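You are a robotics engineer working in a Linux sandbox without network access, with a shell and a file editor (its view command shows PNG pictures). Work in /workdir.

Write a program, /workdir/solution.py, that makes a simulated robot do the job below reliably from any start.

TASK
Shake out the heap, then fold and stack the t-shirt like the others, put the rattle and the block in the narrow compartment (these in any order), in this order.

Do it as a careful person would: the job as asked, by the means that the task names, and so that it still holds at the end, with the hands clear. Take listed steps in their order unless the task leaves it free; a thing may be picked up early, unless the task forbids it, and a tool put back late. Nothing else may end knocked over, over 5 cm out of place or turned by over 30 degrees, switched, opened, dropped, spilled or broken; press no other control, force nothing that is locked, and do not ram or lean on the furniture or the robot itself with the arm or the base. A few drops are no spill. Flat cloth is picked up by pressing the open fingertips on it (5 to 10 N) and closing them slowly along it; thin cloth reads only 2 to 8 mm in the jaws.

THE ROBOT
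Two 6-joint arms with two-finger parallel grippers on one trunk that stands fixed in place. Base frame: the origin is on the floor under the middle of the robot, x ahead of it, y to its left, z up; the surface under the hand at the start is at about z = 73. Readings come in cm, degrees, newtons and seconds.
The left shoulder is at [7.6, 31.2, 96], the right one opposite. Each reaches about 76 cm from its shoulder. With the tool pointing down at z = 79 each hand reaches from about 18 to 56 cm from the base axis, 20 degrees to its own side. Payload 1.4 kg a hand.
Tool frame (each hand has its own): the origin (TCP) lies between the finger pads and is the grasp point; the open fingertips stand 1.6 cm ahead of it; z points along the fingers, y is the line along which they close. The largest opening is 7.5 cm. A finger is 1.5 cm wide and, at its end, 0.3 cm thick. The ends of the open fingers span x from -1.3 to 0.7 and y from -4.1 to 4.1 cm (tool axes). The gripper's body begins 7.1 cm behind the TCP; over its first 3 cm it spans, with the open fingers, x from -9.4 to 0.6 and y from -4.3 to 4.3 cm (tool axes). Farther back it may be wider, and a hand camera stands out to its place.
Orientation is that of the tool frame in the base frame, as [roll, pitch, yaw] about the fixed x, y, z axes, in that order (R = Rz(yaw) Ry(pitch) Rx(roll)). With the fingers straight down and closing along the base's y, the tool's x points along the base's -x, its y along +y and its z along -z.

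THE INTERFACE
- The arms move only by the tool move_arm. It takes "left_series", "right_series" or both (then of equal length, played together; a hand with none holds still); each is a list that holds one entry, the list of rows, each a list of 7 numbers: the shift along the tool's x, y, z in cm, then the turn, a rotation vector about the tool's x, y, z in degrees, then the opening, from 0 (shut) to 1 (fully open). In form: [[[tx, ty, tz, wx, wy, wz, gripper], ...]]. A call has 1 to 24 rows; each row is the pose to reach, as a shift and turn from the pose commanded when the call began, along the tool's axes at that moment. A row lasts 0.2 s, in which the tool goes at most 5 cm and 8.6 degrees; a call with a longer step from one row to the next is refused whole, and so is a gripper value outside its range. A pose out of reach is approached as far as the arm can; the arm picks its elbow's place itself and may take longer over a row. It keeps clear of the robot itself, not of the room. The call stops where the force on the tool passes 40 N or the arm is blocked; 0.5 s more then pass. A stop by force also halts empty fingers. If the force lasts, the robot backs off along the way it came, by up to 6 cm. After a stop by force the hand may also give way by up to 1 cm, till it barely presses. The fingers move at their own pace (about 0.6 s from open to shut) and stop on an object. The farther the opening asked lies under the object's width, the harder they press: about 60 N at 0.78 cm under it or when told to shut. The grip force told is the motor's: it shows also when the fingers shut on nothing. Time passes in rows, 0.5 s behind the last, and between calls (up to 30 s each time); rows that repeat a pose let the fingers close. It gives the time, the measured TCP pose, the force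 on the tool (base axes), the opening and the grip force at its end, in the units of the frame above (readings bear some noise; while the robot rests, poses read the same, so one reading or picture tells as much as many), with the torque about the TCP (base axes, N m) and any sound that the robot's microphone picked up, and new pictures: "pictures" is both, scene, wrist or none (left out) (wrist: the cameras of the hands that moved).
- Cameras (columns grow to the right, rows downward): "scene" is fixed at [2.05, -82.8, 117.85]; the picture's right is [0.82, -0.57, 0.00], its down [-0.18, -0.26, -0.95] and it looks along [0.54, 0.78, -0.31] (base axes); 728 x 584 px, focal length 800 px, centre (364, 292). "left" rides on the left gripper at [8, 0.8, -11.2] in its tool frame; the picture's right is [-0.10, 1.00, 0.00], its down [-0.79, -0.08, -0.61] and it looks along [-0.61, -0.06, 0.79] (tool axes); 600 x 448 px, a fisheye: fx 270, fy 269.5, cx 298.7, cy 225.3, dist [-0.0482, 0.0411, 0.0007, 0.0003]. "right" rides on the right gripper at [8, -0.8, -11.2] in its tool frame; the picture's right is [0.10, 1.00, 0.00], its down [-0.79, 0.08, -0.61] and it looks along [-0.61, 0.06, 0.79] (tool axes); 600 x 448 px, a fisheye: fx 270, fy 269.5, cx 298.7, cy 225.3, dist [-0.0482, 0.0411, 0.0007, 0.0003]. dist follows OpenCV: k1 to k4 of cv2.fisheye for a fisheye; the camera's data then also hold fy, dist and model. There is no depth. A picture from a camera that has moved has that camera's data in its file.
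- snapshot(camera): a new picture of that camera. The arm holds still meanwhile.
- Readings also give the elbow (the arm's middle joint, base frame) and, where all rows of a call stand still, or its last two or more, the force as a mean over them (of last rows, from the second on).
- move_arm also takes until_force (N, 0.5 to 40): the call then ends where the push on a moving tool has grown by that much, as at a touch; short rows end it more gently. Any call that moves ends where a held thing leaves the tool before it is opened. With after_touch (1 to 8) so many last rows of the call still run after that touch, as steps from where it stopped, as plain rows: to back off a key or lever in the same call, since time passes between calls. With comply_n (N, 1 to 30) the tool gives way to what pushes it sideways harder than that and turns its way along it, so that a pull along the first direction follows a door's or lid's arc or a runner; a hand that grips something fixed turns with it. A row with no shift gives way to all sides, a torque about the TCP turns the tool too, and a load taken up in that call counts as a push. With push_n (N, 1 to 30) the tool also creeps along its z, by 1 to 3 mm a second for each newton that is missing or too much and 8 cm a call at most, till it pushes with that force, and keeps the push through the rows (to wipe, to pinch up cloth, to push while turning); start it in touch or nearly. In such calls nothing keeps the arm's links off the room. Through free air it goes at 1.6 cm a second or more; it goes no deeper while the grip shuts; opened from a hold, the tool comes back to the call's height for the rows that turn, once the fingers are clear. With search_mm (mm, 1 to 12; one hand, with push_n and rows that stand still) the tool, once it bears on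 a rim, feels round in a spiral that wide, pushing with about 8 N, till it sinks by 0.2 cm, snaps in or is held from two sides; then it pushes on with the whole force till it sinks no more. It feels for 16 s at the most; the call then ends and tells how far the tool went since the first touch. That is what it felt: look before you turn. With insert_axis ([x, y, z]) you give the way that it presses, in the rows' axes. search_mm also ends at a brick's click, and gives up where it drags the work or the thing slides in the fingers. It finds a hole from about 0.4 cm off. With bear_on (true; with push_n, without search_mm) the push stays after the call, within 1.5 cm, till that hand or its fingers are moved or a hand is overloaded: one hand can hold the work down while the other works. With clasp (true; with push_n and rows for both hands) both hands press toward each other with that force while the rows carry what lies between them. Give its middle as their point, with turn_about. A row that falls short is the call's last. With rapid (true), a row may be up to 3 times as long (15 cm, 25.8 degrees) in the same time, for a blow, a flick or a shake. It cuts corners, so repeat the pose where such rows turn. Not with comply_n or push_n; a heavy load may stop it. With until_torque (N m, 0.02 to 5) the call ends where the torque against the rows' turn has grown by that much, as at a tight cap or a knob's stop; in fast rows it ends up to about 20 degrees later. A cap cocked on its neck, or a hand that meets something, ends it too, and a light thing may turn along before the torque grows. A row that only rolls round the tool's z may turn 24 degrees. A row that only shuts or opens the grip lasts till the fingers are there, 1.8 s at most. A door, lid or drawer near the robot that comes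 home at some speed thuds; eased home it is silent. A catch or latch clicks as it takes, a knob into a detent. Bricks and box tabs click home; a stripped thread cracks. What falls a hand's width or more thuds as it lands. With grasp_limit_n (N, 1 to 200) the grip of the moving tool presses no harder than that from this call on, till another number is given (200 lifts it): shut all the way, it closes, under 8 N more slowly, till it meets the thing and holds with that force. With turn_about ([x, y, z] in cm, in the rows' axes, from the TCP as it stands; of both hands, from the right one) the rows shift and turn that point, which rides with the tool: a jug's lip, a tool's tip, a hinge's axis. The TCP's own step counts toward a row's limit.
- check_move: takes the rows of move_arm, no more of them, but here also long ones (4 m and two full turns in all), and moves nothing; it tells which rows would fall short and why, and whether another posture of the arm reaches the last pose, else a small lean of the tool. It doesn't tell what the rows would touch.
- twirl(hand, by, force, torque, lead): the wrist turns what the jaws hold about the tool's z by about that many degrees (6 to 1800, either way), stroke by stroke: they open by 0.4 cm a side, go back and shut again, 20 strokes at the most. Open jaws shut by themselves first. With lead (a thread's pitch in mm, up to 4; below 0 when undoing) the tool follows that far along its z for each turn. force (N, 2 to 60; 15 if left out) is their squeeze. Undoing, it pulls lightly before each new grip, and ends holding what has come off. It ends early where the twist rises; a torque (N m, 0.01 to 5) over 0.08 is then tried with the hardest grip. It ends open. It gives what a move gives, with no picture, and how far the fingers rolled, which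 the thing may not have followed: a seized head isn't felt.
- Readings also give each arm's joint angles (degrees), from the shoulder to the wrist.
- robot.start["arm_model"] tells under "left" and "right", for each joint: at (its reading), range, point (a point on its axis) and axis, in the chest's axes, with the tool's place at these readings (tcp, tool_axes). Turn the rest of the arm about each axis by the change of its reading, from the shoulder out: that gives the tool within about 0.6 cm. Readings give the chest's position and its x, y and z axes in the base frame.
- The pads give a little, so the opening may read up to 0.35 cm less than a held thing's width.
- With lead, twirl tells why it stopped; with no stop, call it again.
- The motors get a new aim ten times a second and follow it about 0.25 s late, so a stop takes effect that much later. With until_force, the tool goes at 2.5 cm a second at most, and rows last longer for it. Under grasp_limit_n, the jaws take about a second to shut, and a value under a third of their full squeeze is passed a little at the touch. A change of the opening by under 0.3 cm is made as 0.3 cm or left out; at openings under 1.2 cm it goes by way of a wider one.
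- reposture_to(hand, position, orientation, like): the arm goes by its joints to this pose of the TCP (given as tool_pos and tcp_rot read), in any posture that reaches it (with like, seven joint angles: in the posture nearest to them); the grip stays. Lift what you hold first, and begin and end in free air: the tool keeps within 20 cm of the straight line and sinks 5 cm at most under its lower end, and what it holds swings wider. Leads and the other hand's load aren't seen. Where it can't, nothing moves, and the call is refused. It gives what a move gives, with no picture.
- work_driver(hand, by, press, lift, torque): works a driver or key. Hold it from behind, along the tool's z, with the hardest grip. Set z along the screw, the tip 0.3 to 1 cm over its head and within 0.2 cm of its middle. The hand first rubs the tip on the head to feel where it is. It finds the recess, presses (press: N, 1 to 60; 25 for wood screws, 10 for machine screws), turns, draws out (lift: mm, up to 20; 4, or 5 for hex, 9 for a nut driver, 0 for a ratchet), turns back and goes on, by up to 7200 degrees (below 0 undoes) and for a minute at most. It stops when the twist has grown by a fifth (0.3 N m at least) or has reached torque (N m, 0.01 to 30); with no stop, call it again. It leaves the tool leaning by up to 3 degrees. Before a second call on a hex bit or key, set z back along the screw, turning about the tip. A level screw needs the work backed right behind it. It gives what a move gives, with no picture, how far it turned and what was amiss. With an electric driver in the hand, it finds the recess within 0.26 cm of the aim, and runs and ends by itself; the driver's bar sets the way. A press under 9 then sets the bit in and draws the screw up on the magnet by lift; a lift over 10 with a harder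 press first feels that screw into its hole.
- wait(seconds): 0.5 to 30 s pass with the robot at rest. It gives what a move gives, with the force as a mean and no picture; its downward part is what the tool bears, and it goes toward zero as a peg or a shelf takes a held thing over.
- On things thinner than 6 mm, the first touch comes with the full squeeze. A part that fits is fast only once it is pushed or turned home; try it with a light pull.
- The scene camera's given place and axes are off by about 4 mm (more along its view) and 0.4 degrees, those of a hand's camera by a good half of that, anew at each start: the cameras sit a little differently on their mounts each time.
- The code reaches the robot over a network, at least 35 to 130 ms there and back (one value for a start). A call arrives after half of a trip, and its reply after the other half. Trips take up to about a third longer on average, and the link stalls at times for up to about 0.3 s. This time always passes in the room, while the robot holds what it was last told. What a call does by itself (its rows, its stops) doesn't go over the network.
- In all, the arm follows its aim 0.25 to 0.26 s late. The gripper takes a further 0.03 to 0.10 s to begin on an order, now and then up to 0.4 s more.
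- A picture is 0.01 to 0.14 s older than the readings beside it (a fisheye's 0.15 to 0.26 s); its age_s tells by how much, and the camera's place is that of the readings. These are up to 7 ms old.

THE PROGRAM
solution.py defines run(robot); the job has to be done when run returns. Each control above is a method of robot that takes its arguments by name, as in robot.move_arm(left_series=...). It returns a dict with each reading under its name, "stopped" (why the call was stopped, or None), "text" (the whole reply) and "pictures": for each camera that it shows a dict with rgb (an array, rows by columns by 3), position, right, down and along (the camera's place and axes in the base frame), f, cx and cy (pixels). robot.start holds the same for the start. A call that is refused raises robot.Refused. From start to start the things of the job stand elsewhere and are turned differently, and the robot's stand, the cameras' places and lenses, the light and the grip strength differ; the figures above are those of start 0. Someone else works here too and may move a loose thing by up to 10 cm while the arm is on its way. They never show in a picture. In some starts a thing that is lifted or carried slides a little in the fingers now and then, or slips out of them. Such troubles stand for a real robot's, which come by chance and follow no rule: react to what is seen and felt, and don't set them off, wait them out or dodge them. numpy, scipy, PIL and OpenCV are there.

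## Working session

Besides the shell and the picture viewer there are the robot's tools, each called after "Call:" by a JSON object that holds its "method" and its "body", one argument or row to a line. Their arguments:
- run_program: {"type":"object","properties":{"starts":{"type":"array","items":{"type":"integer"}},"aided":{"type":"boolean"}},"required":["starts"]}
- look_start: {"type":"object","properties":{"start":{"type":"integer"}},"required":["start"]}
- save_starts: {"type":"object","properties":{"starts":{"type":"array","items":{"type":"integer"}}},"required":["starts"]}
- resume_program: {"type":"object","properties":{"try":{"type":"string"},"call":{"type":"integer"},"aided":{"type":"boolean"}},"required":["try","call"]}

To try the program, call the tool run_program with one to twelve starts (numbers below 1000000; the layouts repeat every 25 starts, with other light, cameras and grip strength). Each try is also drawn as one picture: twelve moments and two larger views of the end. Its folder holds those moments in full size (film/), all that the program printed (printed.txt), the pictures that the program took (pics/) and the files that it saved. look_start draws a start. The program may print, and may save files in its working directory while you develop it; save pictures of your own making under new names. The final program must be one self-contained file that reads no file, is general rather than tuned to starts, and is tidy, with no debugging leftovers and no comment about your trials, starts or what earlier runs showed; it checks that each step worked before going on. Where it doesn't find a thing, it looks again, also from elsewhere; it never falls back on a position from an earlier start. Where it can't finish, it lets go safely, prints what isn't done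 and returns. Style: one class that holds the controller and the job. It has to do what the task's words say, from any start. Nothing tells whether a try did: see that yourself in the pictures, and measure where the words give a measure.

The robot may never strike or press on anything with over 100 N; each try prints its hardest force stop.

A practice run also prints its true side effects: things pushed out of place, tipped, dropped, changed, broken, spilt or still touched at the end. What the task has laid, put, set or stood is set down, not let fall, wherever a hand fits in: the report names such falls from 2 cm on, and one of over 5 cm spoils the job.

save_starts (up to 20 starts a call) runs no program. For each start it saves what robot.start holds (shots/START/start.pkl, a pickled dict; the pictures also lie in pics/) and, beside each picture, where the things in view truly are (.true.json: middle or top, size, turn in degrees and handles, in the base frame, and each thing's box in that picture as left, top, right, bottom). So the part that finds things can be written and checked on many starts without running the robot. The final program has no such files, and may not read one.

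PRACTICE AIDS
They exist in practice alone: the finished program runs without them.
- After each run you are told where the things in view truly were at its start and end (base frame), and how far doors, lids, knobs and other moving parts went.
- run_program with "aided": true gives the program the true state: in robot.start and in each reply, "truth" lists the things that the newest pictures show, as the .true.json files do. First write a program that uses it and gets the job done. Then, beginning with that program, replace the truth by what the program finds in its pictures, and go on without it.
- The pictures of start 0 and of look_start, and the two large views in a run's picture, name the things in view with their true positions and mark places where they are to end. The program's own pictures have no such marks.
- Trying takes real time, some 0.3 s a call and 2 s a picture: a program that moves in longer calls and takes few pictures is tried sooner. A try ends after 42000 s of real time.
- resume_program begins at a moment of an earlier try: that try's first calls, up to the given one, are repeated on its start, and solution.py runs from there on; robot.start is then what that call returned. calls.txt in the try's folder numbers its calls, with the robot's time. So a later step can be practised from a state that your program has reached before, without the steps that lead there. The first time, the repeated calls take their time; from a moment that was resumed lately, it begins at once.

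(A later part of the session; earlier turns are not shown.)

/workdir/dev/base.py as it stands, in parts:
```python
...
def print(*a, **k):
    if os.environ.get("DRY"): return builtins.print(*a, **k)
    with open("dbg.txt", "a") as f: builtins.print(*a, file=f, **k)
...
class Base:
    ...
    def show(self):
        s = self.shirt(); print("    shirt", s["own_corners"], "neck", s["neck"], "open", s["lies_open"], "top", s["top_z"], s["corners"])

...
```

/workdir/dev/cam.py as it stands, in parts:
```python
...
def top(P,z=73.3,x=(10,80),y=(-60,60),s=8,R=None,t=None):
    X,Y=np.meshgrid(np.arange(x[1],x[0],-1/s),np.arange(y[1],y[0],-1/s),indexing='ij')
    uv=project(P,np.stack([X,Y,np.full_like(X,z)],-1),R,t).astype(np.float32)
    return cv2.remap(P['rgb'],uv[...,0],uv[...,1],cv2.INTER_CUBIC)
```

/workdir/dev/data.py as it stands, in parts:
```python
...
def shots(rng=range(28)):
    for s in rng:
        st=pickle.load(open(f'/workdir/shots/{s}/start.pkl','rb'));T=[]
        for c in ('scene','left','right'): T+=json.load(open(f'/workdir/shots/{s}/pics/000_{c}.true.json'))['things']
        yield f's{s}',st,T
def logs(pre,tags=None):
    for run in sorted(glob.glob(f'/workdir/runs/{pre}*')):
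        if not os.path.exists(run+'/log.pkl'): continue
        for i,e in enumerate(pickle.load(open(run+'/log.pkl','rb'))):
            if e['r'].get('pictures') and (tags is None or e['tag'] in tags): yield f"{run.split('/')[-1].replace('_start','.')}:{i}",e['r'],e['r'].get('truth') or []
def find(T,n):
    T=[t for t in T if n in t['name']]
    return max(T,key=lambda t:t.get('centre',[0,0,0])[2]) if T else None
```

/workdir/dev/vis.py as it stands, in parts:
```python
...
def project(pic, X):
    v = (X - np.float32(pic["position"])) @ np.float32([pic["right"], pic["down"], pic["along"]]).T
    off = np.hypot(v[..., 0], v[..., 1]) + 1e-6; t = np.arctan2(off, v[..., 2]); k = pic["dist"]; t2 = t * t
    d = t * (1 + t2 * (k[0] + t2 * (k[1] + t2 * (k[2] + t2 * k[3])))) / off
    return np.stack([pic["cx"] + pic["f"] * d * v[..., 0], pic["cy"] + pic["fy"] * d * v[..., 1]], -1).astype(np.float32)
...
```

Call:
{"method": "run_program", "body": {
  "starts": [22,47,72,97,122,147,172,197,222,247,272,297],
  "aided": true
}}

```text
start 22: the program ran to its end; ended at 38 s after 16 calls; force stops 0; side effects: none; picture: runs/013_start22/film.png
truly, at the start (base frame, cm): green baby t-shirt middle [47.1, -4.9, 75.3], its own corners (two of the hem, then the upper outer ends) [[38.0, -4.9, 73.2], [43.6, -12.1, 74.5], [50.6, -14.7, 74.1], [45.9, 5.8, 73.1]], the middle of its top edge [56.8, -10.5, 74.5], 24% lying open; rattle middle [40.8, 39.3, 74.6], turned -101.0 degrees; narrow compartment top [65.1, -43.4, 73.6], turned -87.0 degrees; block middle [38.9, 22.0, 74.9], turned -47.0 degrees; folded baby t-shirt middle [47.4, -44.8, 76.6], turned -86.0 degrees; folded baby t-shirt middle [48.0, -44.1, 74.6], turned -88.0 degrees
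truly, at the end (base frame, cm): green baby t-shirt middle [39.6, -4.1, 73.5], its own corners (two of the hem, then the upper outer ends) [[57.6, 12.3, 73.2], [59.3, -17.1, 73.7], [30.0, -25.9, 73.6], [28.8, 16.9, 74.4]], the middle of its top edge [35.6, -6.1, 73.6], 81% lying open; rattle middle [40.8, 39.3, 74.6], turned -101.0 degrees; narrow compartment top [65.1, -43.4, 73.6], turned -87.0 degrees; block middle [38.9, 22.0, 74.9], turned -47.0 degrees
truly, parts that move: light switch rocker turns from -7 (shut) to 7 (open) degrees: -7 at the start, -7 to -7 on the way, -7 at the end

start 47: the program ran to its end; ended at 39 s after 16 calls; force stops 0; side effects: none; picture: runs/013_start47/film.png
truly, at the start (base frame, cm): green baby t-shirt middle [47.1, -4.9, 75.3], its own corners (two of the hem, then the upper outer ends) [[38.0, -4.8, 73.2], [43.6, -12.1, 74.5], [50.6, -14.7, 74.1], [45.9, 5.8, 73.1]], the middle of its top edge [56.9, -10.5, 74.5], 24% lying open; rattle middle [40.7, 39.3, 74.6], turned -101.0 degrees; narrow compartment top [65.1, -43.3, 73.6], turned -87.0 degrees; block middle [38.9, 22.0, 74.9], turned -47.0 degrees
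truly, at the end (base frame, cm): green baby t-shirt middle [41.4, -3.1, 73.4], its own corners (two of the hem, then the upper outer ends) [[58.8, 13.7, 73.2], [61.3, -14.3, 73.6], [32.8, -26.6, 73.8], [28.8, 16.9, 73.9]], the middle of its top edge [37.5, -4.9, 73.6], 83% lying open; rattle middle [40.7, 39.3, 74.6], turned -101.0 degrees; narrow compartment top [65.1, -43.3, 73.6], turned -87.0 degrees; block middle [38.9, 22.0, 74.9], turned -47.0 degrees
truly, parts that move: light switch rocker turns from -7 (shut) to 7 (open) degrees: -7 at the start, -7 to -7 on the way, -7 at the end

start 72: the program ran to its end; ended at 38 s after 16 calls; force stops 0; side effects: none; picture: runs/013_start72/film.png
truly, at the start (base frame, cm): green baby t-shirt middle [47.1, -4.9, 75.3], its own corners (two of the hem, then the upper outer ends) [[38.0, -4.8, 73.2], [43.6, -12.1, 74.5], [50.6, -14.7, 74.1], [45.9, 5.8, 73.1]], the middle of its top edge [56.9, -10.5, 74.5], 24% lying open; rattle middle [40.7, 39.3, 74.6], turned -101.0 degrees; narrow compartment top [65.1, -43.3, 73.6], turned -87.0 degrees; block middle [38.9, 22.0, 74.9], turned -47.0 degrees
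truly, at the end (base frame, cm): green baby t-shirt middle [40.1, -3.2, 73.5], its own corners (two of the hem, then the upper outer ends) [[58.6, 12.6, 73.2], [59.3, -17.1, 73.3], [30.1, -26.2, 73.5], [29.5, 18.0, 74.6]], the middle of its top edge [36.3, -4.8, 73.6], 82% lying open; rattle middle [40.7, 39.3, 74.6], turned -101.0 degrees; narrow compartment top [65.1, -43.3, 73.6], turned -87.0 degrees; block middle [38.9, 22.0, 74.9], turned -47.0 degrees
truly, parts that move: light switch rocker turns from -7 (shut) to 7 (open) degrees: -7 at the start, -7 to -7 on the way, -7 at the end

start 97: the program ran to its end; ended at 37 s after 16 calls; force stops 0; side effects: none; picture: runs/013_start97/film.png
truly, at the start (base frame, cm): green baby t-shirt middle [47.1, -4.9, 75.3], its own corners (two of the hem, then the upper outer ends) [[38.0, -4.9, 73.2], [43.6, -12.1, 74.5], [50.6, -14.7, 74.1], [45.9, 5.8, 73.1]], the middle of its top edge [56.8, -10.5, 74.5], 24% lying open; rattle middle [40.8, 39.3, 74.6], turned -101.0 degrees; narrow compartment top [65.1, -43.4, 73.6], turned -87.0 degrees; block middle [38.9, 22.0, 74.9], turned -47.0 degrees; folded baby t-shirt middle [47.4, -44.8, 76.6], turned -86.0 degrees; folded baby t-shirt middle [48.0, -44.1, 74.6], turned -88.0 degrees
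truly, at the end (base frame, cm): green baby t-shirt middle [40.7, -4.4, 73.5], its own corners (two of the hem, then the upper outer ends) [[57.6, 13.2, 73.2], [61.4, -16.3, 73.7], [32.7, -27.7, 74.1], [27.8, 15.3, 73.9]], the middle of its top edge [35.8, -6.8, 74.0], 84% lying open; rattle middle [40.8, 39.3, 74.6], turned -101.0 degrees; narrow compartment top [65.1, -43.4, 73.6], turned -87.0 degrees; block middle [38.9, 22.0, 74.9], turned -47.0 degrees
truly, parts that move: light switch rocker turns from -7 (shut) to 7 (open) degrees: -7 at the start, -7 to -7 on the way, -7 at the end

start 122: the program ran to its end; ended at 39 s after 16 calls; force stops 0; side effects: none; picture: runs/013_start122/film.png
truly, at the start (base frame, cm): green baby t-shirt middle [47.1, -4.9, 75.3], its own corners (two of the hem, then the upper outer ends) [[38.0, -4.8, 73.2], [43.6, -12.1, 74.5], [50.6, -14.7, 74.1], [45.9, 5.8, 73.1]], the middle of its top edge [56.9, -10.5, 74.5], 24% lying open; rattle middle [40.7, 39.3, 74.6], turned -101.0 degrees; narrow compartment top [65.1, -43.3, 73.6], turned -87.0 degrees; block middle [38.9, 22.0, 74.9], turned -47.0 degrees; folded baby t-shirt middle [47.4, -44.7, 76.6], turned -85.0 degrees; folded baby t-shirt middle [48.0, -44.1, 74.6], turned -88.0 degrees
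truly, at the end (base frame, cm): green baby t-shirt middle [40.5, -5.1, 73.6], its own corners (two of the hem, then the upper outer ends) [[56.8, 13.0, 73.2], [61.4, -16.2, 73.7], [33.0, -28.3, 74.4], [26.8, 13.9, 74.6]], the middle of its top edge [36.2, -7.7, 74.7], 82% lying open; rattle middle [40.7, 39.3, 74.6], turned -101.0 degrees; narrow compartment top [65.1, -43.3, 73.6], turned -87.0 degrees; block middle [38.9, 22.0, 74.9], turned -47.0 degrees
truly, parts that move: light switch rocker turns from -7 (shut) to 7 (open) degrees: -7 at the start, -7 to -7 on the way, -7 at the end

start 147: the program ran to its end; ended at 38 s after 16 calls; force stops 0; side effects: none; picture: runs/013_start147/film.png
truly, at the start (base frame, cm): green baby t-shirt middle [47.1, -4.9, 75.3], its own corners (two of the hem, then the upper outer ends) [[38.0, -4.8, 73.2], [43.6, -12.1, 74.5], [50.6, -14.7, 74.1], [45.9, 5.8, 73.1]], the middle of its top edge [56.9, -10.5, 74.5], 24% lying open; rattle middle [40.7, 39.3, 74.6], turned -101.0 degrees; narrow compartment top [65.1, -43.3, 73.6], turned -87.0 degrees; block middle [38.9, 22.0, 74.9], turned -47.0 degrees; folded baby t-shirt middle [47.4, -44.7, 76.6], turned -85.0 degrees; folded baby t-shirt middle [48.0, -44.1, 74.6], turned -88.0 degrees; wooden gift tray middle [52.3, -44.1, 74.3], turned -87.0 degrees
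truly, at the end (base frame, cm): green baby t-shirt middle [40.6, -3.4, 73.5], its own corners (two of the hem, then the upper outer ends) [[58.6, 13.0, 73.2], [60.3, -16.5, 73.8], [31.2, -26.6, 73.6], [29.1, 17.3, 74.0]], the middle of its top edge [36.2, -5.3, 73.6], 83% lying open; rattle middle [40.7, 39.3, 74.6], turned -101.0 degrees; narrow compartment top [65.1, -43.3, 73.6], turned -87.0 degrees; block middle [38.9, 22.0, 74.9], turned -47.0 degrees
truly, parts that move: light switch rocker turns from -7 (shut) to 7 (open) degrees: -7 at the start, -7 to -7 on the way, -7 at the end

start 172: the program ran to its end; ended at 38 s after 16 calls; force stops 0; side effects: none; picture: runs/013_start172/film.png
truly, at the start (base frame, cm): green baby t-shirt middle [47.1, -4.9, 75.3], its own corners (two of the hem, then the upper outer ends) [[38.0, -4.8, 73.2], [43.6, -12.1, 74.5], [50.6, -14.7, 74.1], [45.9, 5.8, 73.1]], the middle of its top edge [56.9, -10.5, 74.5], 24% lying open; rattle middle [40.7, 39.3, 74.6], turned -101.0 degrees; narrow compartment top [65.1, -43.3, 73.6], turned -87.0 degrees; block middle [38.9, 22.0, 74.9], turned -47.0 degrees
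truly, at the end (base frame, cm): green baby t-shirt middle [38.4, -4.0, 73.6], its own corners (two of the hem, then the upper outer ends) [[56.4, 12.2, 73.2], [58.2, -16.9, 73.8], [29.8, -26.9, 74.1], [27.5, 16.8, 74.8]], the middle of its top edge [34.2, -5.9, 73.6], 81% lying open; rattle middle [40.7, 39.3, 74.6], turned -101.0 degrees; narrow compartment top [65.1, -43.3, 73.6], turned -87.0 degrees; block middle [38.9, 22.0, 74.9], turned -47.0 degrees
truly, parts that move: light switch rocker turns from -7 (shut) to 7 (open) degrees: -7 at the start, -7 to -7 on the way, -7 at the end

start 197: the program ran to its end; ended at 38 s after 16 calls; force stops 0; side effects: none; picture: runs/013_start197/film.png
truly, at the start (base frame, cm): green baby t-shirt middle [47.1, -4.9, 75.3], its own corners (two of the hem, then the upper outer ends) [[38.0, -4.9, 73.2], [43.6, -12.1, 74.5], [50.6, -14.7, 74.1], [45.9, 5.8, 73.1]], the middle of its top edge [56.8, -10.5, 74.5], 24% lying open; rattle middle [40.8, 39.3, 74.6], turned -101.0 degrees; narrow compartment top [65.1, -43.4, 73.6], turned -87.0 degrees; block middle [38.9, 22.0, 74.9], turned -47.0 degrees; folded baby t-shirt middle [47.4, -44.8, 76.6], turned -86.0 degrees; folded baby t-shirt middle [48.0, -44.1, 74.6], turned -88.0 degrees
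truly, at the end (base frame, cm): green baby t-shirt middle [38.8, -4.0, 73.6], its own corners (two of the hem, then the upper outer ends) [[56.8, 12.2, 73.2], [58.5, -17.3, 73.2], [30.2, -26.9, 74.0], [28.0, 16.7, 74.5]], the middle of its top edge [33.9, -6.1, 75.4], 81% lying open; rattle middle [40.8, 39.3, 74.6], turned -101.0 degrees; narrow compartment top [65.1, -43.4, 73.6], turned -87.0 degrees; block middle [38.9, 22.0, 74.9], turned -47.0 degrees
truly, parts that move: light switch rocker turns from -7 (shut) to 7 (open) degrees: -7 at the start, -7 to -7 on the way, -7 at the end

start 222: the program ran to its end; ended at 42 s after 16 calls; force stops 0; side effects: none; picture: runs/013_start222/film.png
truly, at the start (base frame, cm): green baby t-shirt middle [47.1, -4.9, 75.3], its own corners (two of the hem, then the upper outer ends) [[38.0, -4.9, 73.2], [43.6, -12.1, 74.5], [50.6, -14.7, 74.1], [45.9, 5.8, 73.1]], the middle of its top edge [56.8, -10.5, 74.5], 24% lying open; rattle middle [40.8, 39.3, 74.6], turned -101.0 degrees; narrow compartment top [65.1, -43.4, 73.6], turned -87.0 degrees; block middle [38.9, 22.0, 74.9], turned -47.0 degrees; folded baby t-shirt middle [47.4, -44.8, 76.6], turned -86.0 degrees; folded baby t-shirt middle [48.0, -44.1, 74.6], turned -88.0 degrees
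truly, at the end (base frame, cm): green baby t-shirt middle [38.5, -3.7, 73.6], its own corners (two of the hem, then the upper outer ends) [[55.4, 13.8, 73.2], [58.8, -15.6, 73.6], [30.3, -26.5, 74.3], [27.5, 16.2, 74.3]], the middle of its top edge [34.5, -6.2, 73.6], 79% lying open; rattle middle [40.8, 39.3, 74.6], turned -101.0 degrees; narrow compartment top [65.1, -43.4, 73.6], turned -87.0 degrees; block middle [38.9, 22.0, 74.9], turned -47.0 degrees
truly, parts that move: light switch rocker turns from -7 (shut) to 7 (open) degrees: -7 at the start, -7 to -7 on the way, -7 at the end

start 247: the program ran to its end; ended at 38 s after 16 calls; force stops 0; side effects: none; picture: runs/013_start247/film.png
truly, at the start (base frame, cm): green baby t-shirt middle [47.1, -4.9, 75.3], its own corners (two of the hem, then the upper outer ends) [[38.0, -4.9, 73.2], [43.6, -12.1, 74.5], [50.6, -14.7, 74.1], [45.9, 5.8, 73.1]], the middle of its top edge [56.8, -10.5, 74.5], 24% lying open; rattle middle [40.8, 39.3, 74.6], turned -101.0 degrees; narrow compartment top [65.1, -43.4, 73.6], turned -87.0 degrees; block middle [38.9, 22.0, 74.9], turned -47.0 degrees; folded baby t-shirt middle [47.4, -44.8, 76.6], turned -86.0 degrees; folded baby t-shirt middle [48.0, -44.1, 74.6], turned -88.0 degrees
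truly, at the end (base frame, cm): green baby t-shirt middle [38.5, -3.9, 73.6], its own corners (two of the hem, then the upper outer ends) [[56.3, 12.6, 73.2], [58.3, -16.8, 73.9], [30.4, -27.0, 73.9], [28.1, 16.4, 74.8]], the middle of its top edge [34.4, -5.9, 74.7], 80% lying open; rattle middle [40.8, 39.3, 74.6], turned -101.0 degrees; narrow compartment top [65.1, -43.4, 73.6], turned -87.0 degrees; block middle [38.9, 22.0, 74.9], turned -47.0 degrees
truly, parts that move: light switch rocker turns from -7 (shut) to 7 (open) degrees: -7 at the start, -7 to -7 on the way, -7 at the end

start 272: the program ran to its end; ended at 44 s after 16 calls; force stops 0; side effects: none; picture: runs/013_start272/film.png
truly, at the start (base frame, cm): green baby t-shirt middle [47.1, -4.9, 75.3], its own corners (two of the hem, then the upper outer ends) [[38.0, -4.9, 73.2], [43.6, -12.1, 74.5], [50.6, -14.7, 74.1], [45.9, 5.8, 73.1]], the middle of its top edge [56.8, -10.5, 74.5], 24% lying open; rattle middle [40.8, 39.3, 74.6], turned -101.0 degrees; narrow compartment top [65.1, -43.4, 73.6], turned -87.0 degrees; block middle [38.9, 22.0, 74.9], turned -47.0 degrees; folded baby t-shirt middle [47.4, -44.8, 76.6], turned -86.0 degrees; folded baby t-shirt middle [48.0, -44.1, 74.6], turned -88.0 degrees
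truly, at the end (base frame, cm): green baby t-shirt middle [38.3, -3.3, 73.5], its own corners (two of the hem, then the upper outer ends) [[56.7, 12.5, 73.2], [57.9, -17.1, 73.6], [25.3, -19.7, 73.8], [27.7, 17.3, 75.0]], the middle of its top edge [34.8, -5.0, 73.6], 80% lying open; rattle middle [40.8, 39.3, 74.6], turned -101.0 degrees; narrow compartment top [65.1, -43.4, 73.6], turned -87.0 degrees; block middle [38.9, 22.0, 74.9], turned -47.0 degrees
truly, parts that move: light switch rocker turns from -7 (shut) to 7 (open) degrees: -7 at the start, -7 to -7 on the way, -7 at the end

start 297: the program ran to its end; ended at 38 s after 16 calls; force stops 0; side effects: none; picture: runs/013_start297/film.png
truly, at the start (base frame, cm): green baby t-shirt middle [47.1, -4.9, 75.3], its own corners (two of the hem, then the upper outer ends) [[38.0, -4.9, 73.2], [43.6, -12.1, 74.5], [50.6, -14.7, 74.1], [45.9, 5.8, 73.1]], the middle of its top edge [56.8, -10.5, 74.5], 24% lying open; rattle middle [40.8, 39.3, 74.6], turned -101.0 degrees; narrow compartment top [65.1, -43.4, 73.6], turned -87.0 degrees; block middle [38.9, 22.0, 74.9], turned -47.0 degrees
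truly, at the end (base frame, cm): green baby t-shirt middle [38.9, -5.1, 73.6], its own corners (two of the hem, then the upper outer ends) [[56.1, 11.7, 73.2], [58.8, -17.6, 73.6], [31.2, -28.2, 74.6], [27.1, 15.1, 74.3]], the middle of its top edge [35.3, -7.2, 73.9], 79% lying open; rattle middle [40.8, 39.3, 74.6], turned -101.0 degrees; narrow compartment top [65.1, -43.4, 73.6], turned -87.0 degrees; block middle [38.9, 22.0, 74.9], turned -47.0 degrees
truly, parts that move: light switch rocker turns from -7 (shut) to 7 (open) degrees: -7 at the start, -7 to -7 on the way, -7 at the end
```

```bash
cd /workdir/dev; python seq.py 013 22,47,72,97,172,197,222,272 0 2
```

```text
(no output)
```

View /tmp/v.png

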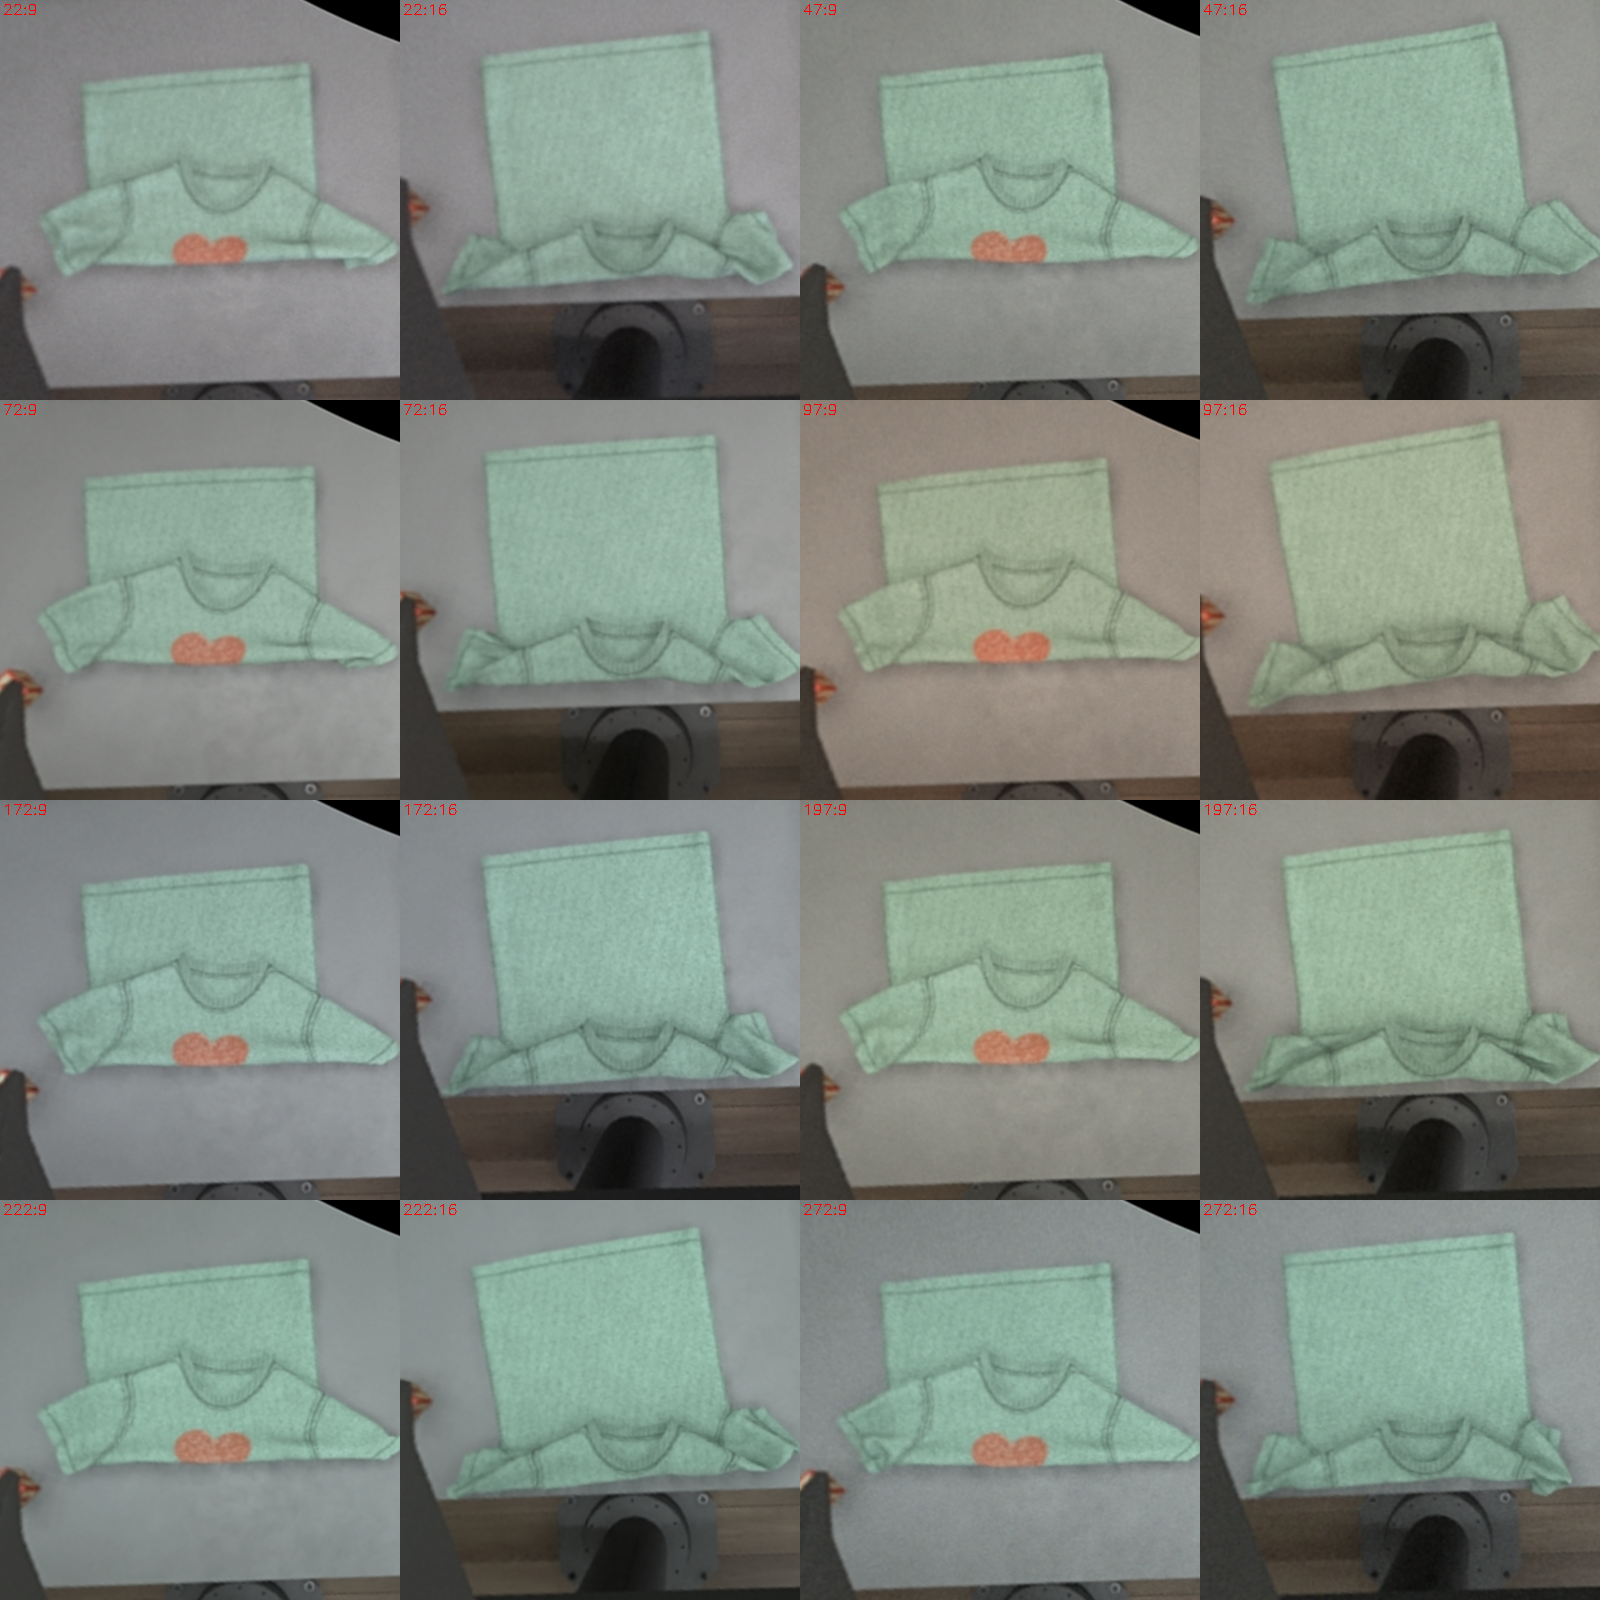

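```bash
cd /workdir/dev; cat cam.py data.py; cat > heap.py <<'E'
import sys,pickle,cv2,numpy as np
from cam import *
out=[]
for s in sys.argv[1].split(','):
    L=pickle.load(open(f'/workdir/runs/013_start{s}/log.pkl','rb'))
    t=[t for t in L[0]['r']['truth'] if 'green' in t['name']][0];c=t['centre']
    for k in ('right',):
        P=L[0]['r']['pictures'][k];half=17;W=680
        im=top(P,z=74.5,x=(c[0]-half,c[0]+half),y=(c[1]-half,c[1]+half),s=20)[:W,:W].astype(float);im=np.clip(im*140/max(30,np.median(im)),0,255).astype(np.uint8)
        for n,p in zip('0123N',t['own_corners']+[t['neck']]):
            cv2.putText(im,n,(int((c[1]+half-p[1])*20),int((c[0]+half-p[0])*20)),0,.6,(255,0,0),2)
        out.append(im)
cv2.imwrite('/tmp/v.png',np.hstack(out)[...,::-1])
E
python heap.py 22,47; ls ../runs | cut -c1-3 | sort | uniq -c; ls ../runs | head -12
```

```text
import numpy as np, cv2
def camR(P): return np.array([P['right'],P['down'],P['along']],float).T
def project(P,X,R=None,t=None):
    R=camR(P) if R is None else R; t=P['position'] if t is None else t
    v=(np.asarray(X,float)-t)@R
    if 'dist' in P:
        r=np.hypot(v[...,0],v[...,1])+1e-9; th=np.arctan2(r,v[...,2]); k=P['dist']; t2=th*th
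        d=th*(1+t2*(k[0]+t2*(k[1]+t2*(k[2]+t2*k[3]))))/r
        return np.stack([P['cx']+P['f']*d*v[...,0],P['cy']+P['fy']*d*v[...,1]],-1)
    z=np.maximum(v[...,2],1e-3)
    return np.stack([P['cx']+P['f']*v[...,0]/z,P['cy']+P['f']*v[...,1]/z],-1)
def rays(P,uv,R=None):
    R=camR(P) if R is None else R; uv=np.asarray(uv,float)
    x=(uv[...,0]-P['cx'])/P['f']; y=(uv[...,1]-P['cy'])/P.get('fy',P['f'])
    if 'dist' in P:
        d=np.hypot(x,y)+1e-9; th=np.linspace(0,1.7,400);k=P['dist'];t2=th*th
        th=np.interp(d,th*(1+t2*(k[0]+t2*(k[1]+t2*(k[2]+t2*k[3])))),th)
        v=np.stack([x/d*np.sin(th),y/d*np.sin(th),np.cos(th)],-1)
    else:
        v=np.stack([x,y,np.ones_like(x)],-1); v/=np.linalg.norm(v,axis=-1,keepdims=True)
    return v@R.T
def top(P,z=73.3,x=(10,80),y=(-60,60),s=8,R=None,t=None):
    X,Y=np.meshgrid(np.arange(x[1],x[0],-1/s),np.arange(y[1],y[0],-1/s),indexing='ij')
    uv=project(P,np.stack([X,Y,np.full_like(X,z)],-1),R,t).astype(np.float32)
    return cv2.remap(P['rgb'],uv[...,0],uv[...,1],cv2.INTER_CUBIC)
import sys,glob,pickle,json,numpy as np,cv2,os
from cam import *
from lay import truth
def shots(rng=range(28)):
    for s in rng:
        st=pickle.load(open(f'/workdir/shots/{s}/start.pkl','rb'));T=[]
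        for c in ('scene','left','right'): T+=json.load(open(f'/workdir/shots/{s}/pics/000_{c}.true.json'))['things']
        yield f's{s}',st,T
def logs(pre,tags=None):
    for run in sorted(glob.glob(f'/workdir/runs/{pre}*')):
        if not os.path.exists(run+'/log.pkl'): continue
        for i,e in enumerate(pickle.load(open(run+'/log.pkl','rb'))):
            if e['r'].get('pictures') and (tags is None or e['tag'] in tags): yield f"{run.split('/')[-1].replace('_start','.')}:{i}",e['r'],e['r'].get('truth') or []
def find(T,n):
    T=[t for t in T if n in t['name']]
    return max(T,key=lambda t:t.get('centre',[0,0,0])[2]) if T else None
      1 003
      1 004
      1 005
      2 006
      8 007
      8 008
     12 009
      8 010
     12 011
     12 012
     12 013
003_start7
004_start7
005_start7
006_start12
006_start22
007_start11
007_start12
007_start14
007_start17
007_start2
007_start22
007_start5
```

View /tmp/v.png

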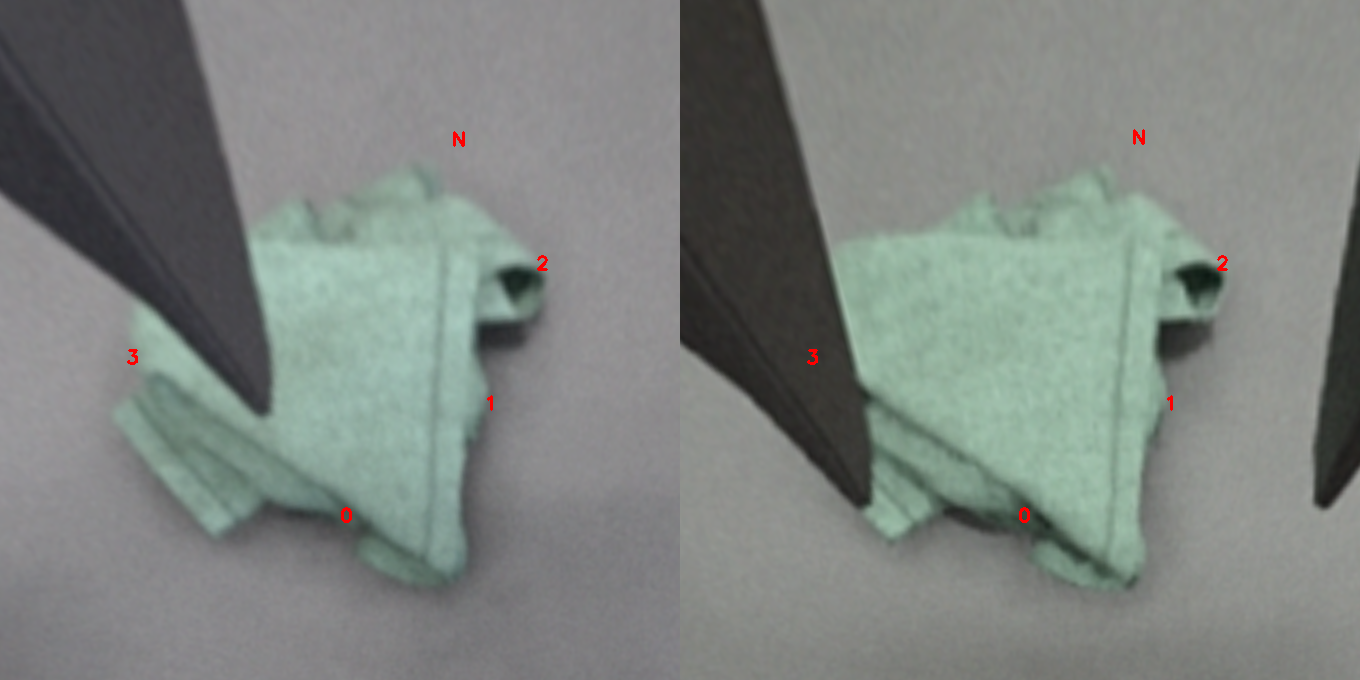

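```bash
cd /workdir/dev; cat lay.py; cat tab.py; python - <<'E'
from data import *
for n,st,T in shots(range(25)):
    g=find(T,'green');c=find(T,'compartment');r=find(T,'rattle');b=find(T,'block')
    f=lambda t,k='centre': None if t is None else tuple(int(round(v)) for v in t[k][:2])
    a=None if g is None else int(np.degrees(np.arctan2(g['neck'][1]-g['centre'][1],g['neck'][0]-g['centre'][0]))+23)
    print(n,'heap',f(g),a,'comp',f(c,'top'),c and c['yaw'],'rattle',f(r),'block',f(b))
E
```

```text
import sys,pickle,cv2,json,numpy as np
sys.path.insert(0,'/workdir/dev')
from cam import *
def truth(s):
    T={}
    for c in ('scene','left','right'):
        for t in json.load(open(f'/workdir/shots/{s}/pics/000_{c}.true.json'))['things']: T[t['name']]=t
    return T
if __name__=='__main__':
    ims=[];S=2.6;x=(-20,100);y=(-85,65)
    for s in range(25):
        st=pickle.load(open(f'/workdir/shots/{s}/start.pkl','rb'));T=truth(s)
        a=top(st['pictures']['right'],x=x,y=y,s=S);b=top(st['pictures']['left'],x=x,y=y,s=S)
        im=a.copy();k=int((y[1]-22)*S);im[:,:k]=b[:,:k]
        px=lambda p:(int((y[1]-p[1])*S),int((x[1]-p[0])*S))
        for sy in (30,-30): cv2.circle(im,px((6,sy)),int(62*S),(255,255,0),1);cv2.circle(im,px((6,sy)),3,(255,255,0),-1)
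        cv2.putText(im,str(s),(4,20),0,.7,(255,0,0),2);ims.append(im)
        g=[t for n,t in T.items() if 'green' in n][0];c=np.array(g['centre']);v=np.array(g['neck'])-c
        if s==0: print(T)
        print(s,'heap',c[:2],'a %.0f'%(np.degrees(np.arctan2(v[1],v[0]))+23),[(n[:14],t.get('centre',t.get('middle',t.get('top')))[:2],t.get('turn')) for n,t in T.items() if 'green' not in n and 'compart' not in n and 'shirt' not in n])
    cv2.imwrite('/tmp/v.png',np.vstack([np.hstack(ims[i:i+5]) for i in range(0,25,5)])[...,::-1])
from data import *
import time
way=lambda a:np.array([np.cos(np.radians(a)),np.sin(np.radians(a)),0])
def edge_score(pic,angs,offs,heap):
    L=np.log(cv2.GaussianBlur(pic['rgb'].astype(np.float32),(0,0),1.2)+6); H,W=L.shape[:2]
    ok=np.ones((H,W),np.uint8)
    if 'dist' in pic: ok[:]=0; cv2.circle(ok,(299,225),290,1,-1); ok[185:,130:470]=0
    out=[]
    for a in angs:
        n,t=way(a),way(a+90)
        X=offs[:,None,None]*n+(heap@t+np.arange(-45,46,1.0))[None,:,None]*t+[0,0,73]
        uv=project(pic,X).astype(np.float32); e=np.array(pic['position']); hid=np.zeros(X.shape[:2],bool)
        for z in (80,86):
            B=X+(e-X)*(z-73)/(e[2]-73); hid|=(B[...,0]<17.5)&(np.abs(B[...,1])<44.5)
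        V=cv2.remap(L,uv,None,cv2.INTER_LINEAR); good=(cv2.remap(ok,uv,None,cv2.INTER_NEAREST)>0)&~hid
        d=V[4:]-V[:-4]; g=good[4:]&good[:-4]
        near=(np.clip(d[...,2],-.3,.3)*g).mean(1); far=(np.minimum(np.abs(d[...,1])+2*np.abs(d[...,0]-d[...,2]),.2)*g).mean(1)
        out.append([near,far])
    return np.array(out)
ims=[];S=2.6;x=(-20,100);y=(-85,65);res={}
for n,st,T in shots(range(25)):
    heap=np.array(find(T,'green')['centre'])*[1,1,0];angs=np.arange(-60,30,1.);offs=np.arange(0,110,.5);t=time.time()
    sc={c:edge_score(st['pictures'][c],angs,offs,heap) for c in ('scene','right','left')}
    s=sc['scene']; o=offs[2:-2]; d=np.array([heap@way(a) for a in angs])[:,None]-o
    near=np.where((d>8)&(d<44),s[:,0],0); far=np.where((d<-8)&(d>-44),s[:,1],0)
    sm=lambda a:cv2.GaussianBlur(a,(0,0),1.5,sigmaY=.5)
    i,j=np.unravel_index(sm(near).argmax(),near.shape); k,l=np.unravel_index(sm(far).argmax(),far.shape)
    r=np.where((d>8)&(d<44),sc['right'][:,0],0); m,q=np.unravel_index(sm(r).argmax(),r.shape)
    print(n,'near',angs[i],o[j],round(near[i,j],2),'far',angs[k],o[l],round(far[k,l],2),'right',angs[m],o[q],round(r[m,q],2),np.round(st['pictures']['scene']['position']),round(time.time()-t,1))
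    im=st['pictures']['scene']['rgb'].copy()
    for a,v in ((angs[i],o[j]),(angs[k],o[l])):
        X=v*way(a)+(heap@way(a+90)+np.arange(-45,46,4.0))[:,None]*way(a+90)+[0,0,73]
        for p in project(st['pictures']['scene'],X): cv2.circle(im,tuple(np.clip(p,-99,999).astype(int)),3,(255,0,0),-1)
    cv2.putText(im,n,(4,40),0,1.3,(255,0,0),3);ims.append(cv2.resize(im,(274,220),interpolation=cv2.INTER_AREA))
ims+=[0*ims[0]]*3
cv2.imwrite('/tmp/v.png',np.vstack([np.hstack(ims[i:i+7]) for i in range(0,28,7)])[...,::-1])
s0 heap (44, 3) 0 comp (62, -29) -84.0 rattle (42, 17) block (58, 27)
s1 heap (53, 0) 15 comp (68, -38) -106.0 rattle (52, 24) block (43, 35)
s2 heap (40, -13) -12 comp (50, -52) -85.0 rattle (43, 22) block (32, 23)
s3 heap (31, -10) -5 comp (55, -44) -85.0 rattle (41, 24) block (29, 21)
s4 heap (35, -30) -24 comp (28, -63) -127.0 rattle (70, -26) block (71, 4)
s5 heap (48, -10) 9 comp (66, -51) -101.0 rattle (56, 19) block (40, 23)
s6 heap (41, -32) -45 comp (24, -62) -144.0 rattle (58, 3) block (43, -11)
s7 heap (41, -3) 0 comp (62, -35) -92.0 rattle (32, 33) block (43, 16)
s8 heap (33, -42) -18 comp (23, -71) -144.0 rattle (58, 0) block (56, -16)
s9 heap (50, -6) -54 comp (30, -47) -138.0 rattle (68, 15) block (51, 22)
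s10 heap (42, -38) -41 comp (32, -72) -131.0 rattle (63, -11) block (45, -8)
s11 heap (39, 13) 20 comp (58, -26) -84.0 rattle (31, 40) block (55, 30)
s12 heap (48, 0) 7 comp (66, -32) -84.0 rattle (51, 37) block (38, 42)
s13 heap (40, -34) -23 comp (36, -59) -130.0 rattle (62, -1) block (47, -16)
s14 heap (36, -5) 13 comp (57, -48) -110.0 rattle (35, 19) block (29, 33)
s15 heap (34, -34) -17 comp (21, -71) -111.0 rattle (63, -6) block (51, 4)
s16 heap (45, -29) 11 comp (64, -59) -83.0 rattle (41, -5) block (51, 16)
s17 heap (48, 0) -6 comp (66, -42) -105.0 rattle (37, 30) block (41, 46)
s18 heap (47, 10) -13 comp (71, -21) -93.0 rattle (50, 37) block (32, 39)
s19 heap (37, -40) -41 comp (21, -74) -120.0 rattle (66, -15) block (41, -12)
s20 heap (43, -33) -42 comp (22, -69) -159.0 rattle (58, -16) block (53, 8)
s21 heap (35, -14) -12 comp (50, -56) -101.0 rattle (48, 20) block (58, 30)
s22 heap (47, -5) -6 comp (65, -43) -87.0 rattle (41, 39) block (39, 22)
s23 heap (48, 10) 24 comp (65, -33) -106.0 rattle (48, 32) block (33, 47)
s24 heap (37, 13) -1 comp (53, -26) -110.0 rattle (57, 55) block (27, 53)
```

```bash
cd /workdir/dev; python - <<'E'
from data import *
C=[]
for n,r,T in logs('00'):
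    g=find(T,'green')
    if not g or abs(g['lies_open']-.24)>.015: continue
    for k,P in r['pictures'].items():
        if k=='scene': continue
        C.append((np.linalg.norm(np.array(P['position'])-g['own_corners'][0]),n,k,P,g))
C.sort(key=lambda c:c[0]); ims=[]
for d,n,k,P,g in C[:12:2]:
    print(round(d),n,k)
    im=P['rgb'].copy()
    for t,p in zip('0123N',g['own_corners']+[g['neck']]):
        u=project(P,p).astype(int); cv2.circle(im,tuple(u),2,(255,0,0),-1); cv2.putText(im,t,tuple(u),0,.5,(255,0,0),1)
    ims.append(im)
cv2.imwrite('/tmp/v.png',np.vstack([np.hstack(ims[:3]),np.hstack(ims[3:])])[...,::-1])
E
```

```text
12 007.17:3 right
14 007.22:2 left
16 005.7:5 right
17 007.5:3 right
17 003.7:6 right
17 005.7:4 right
```

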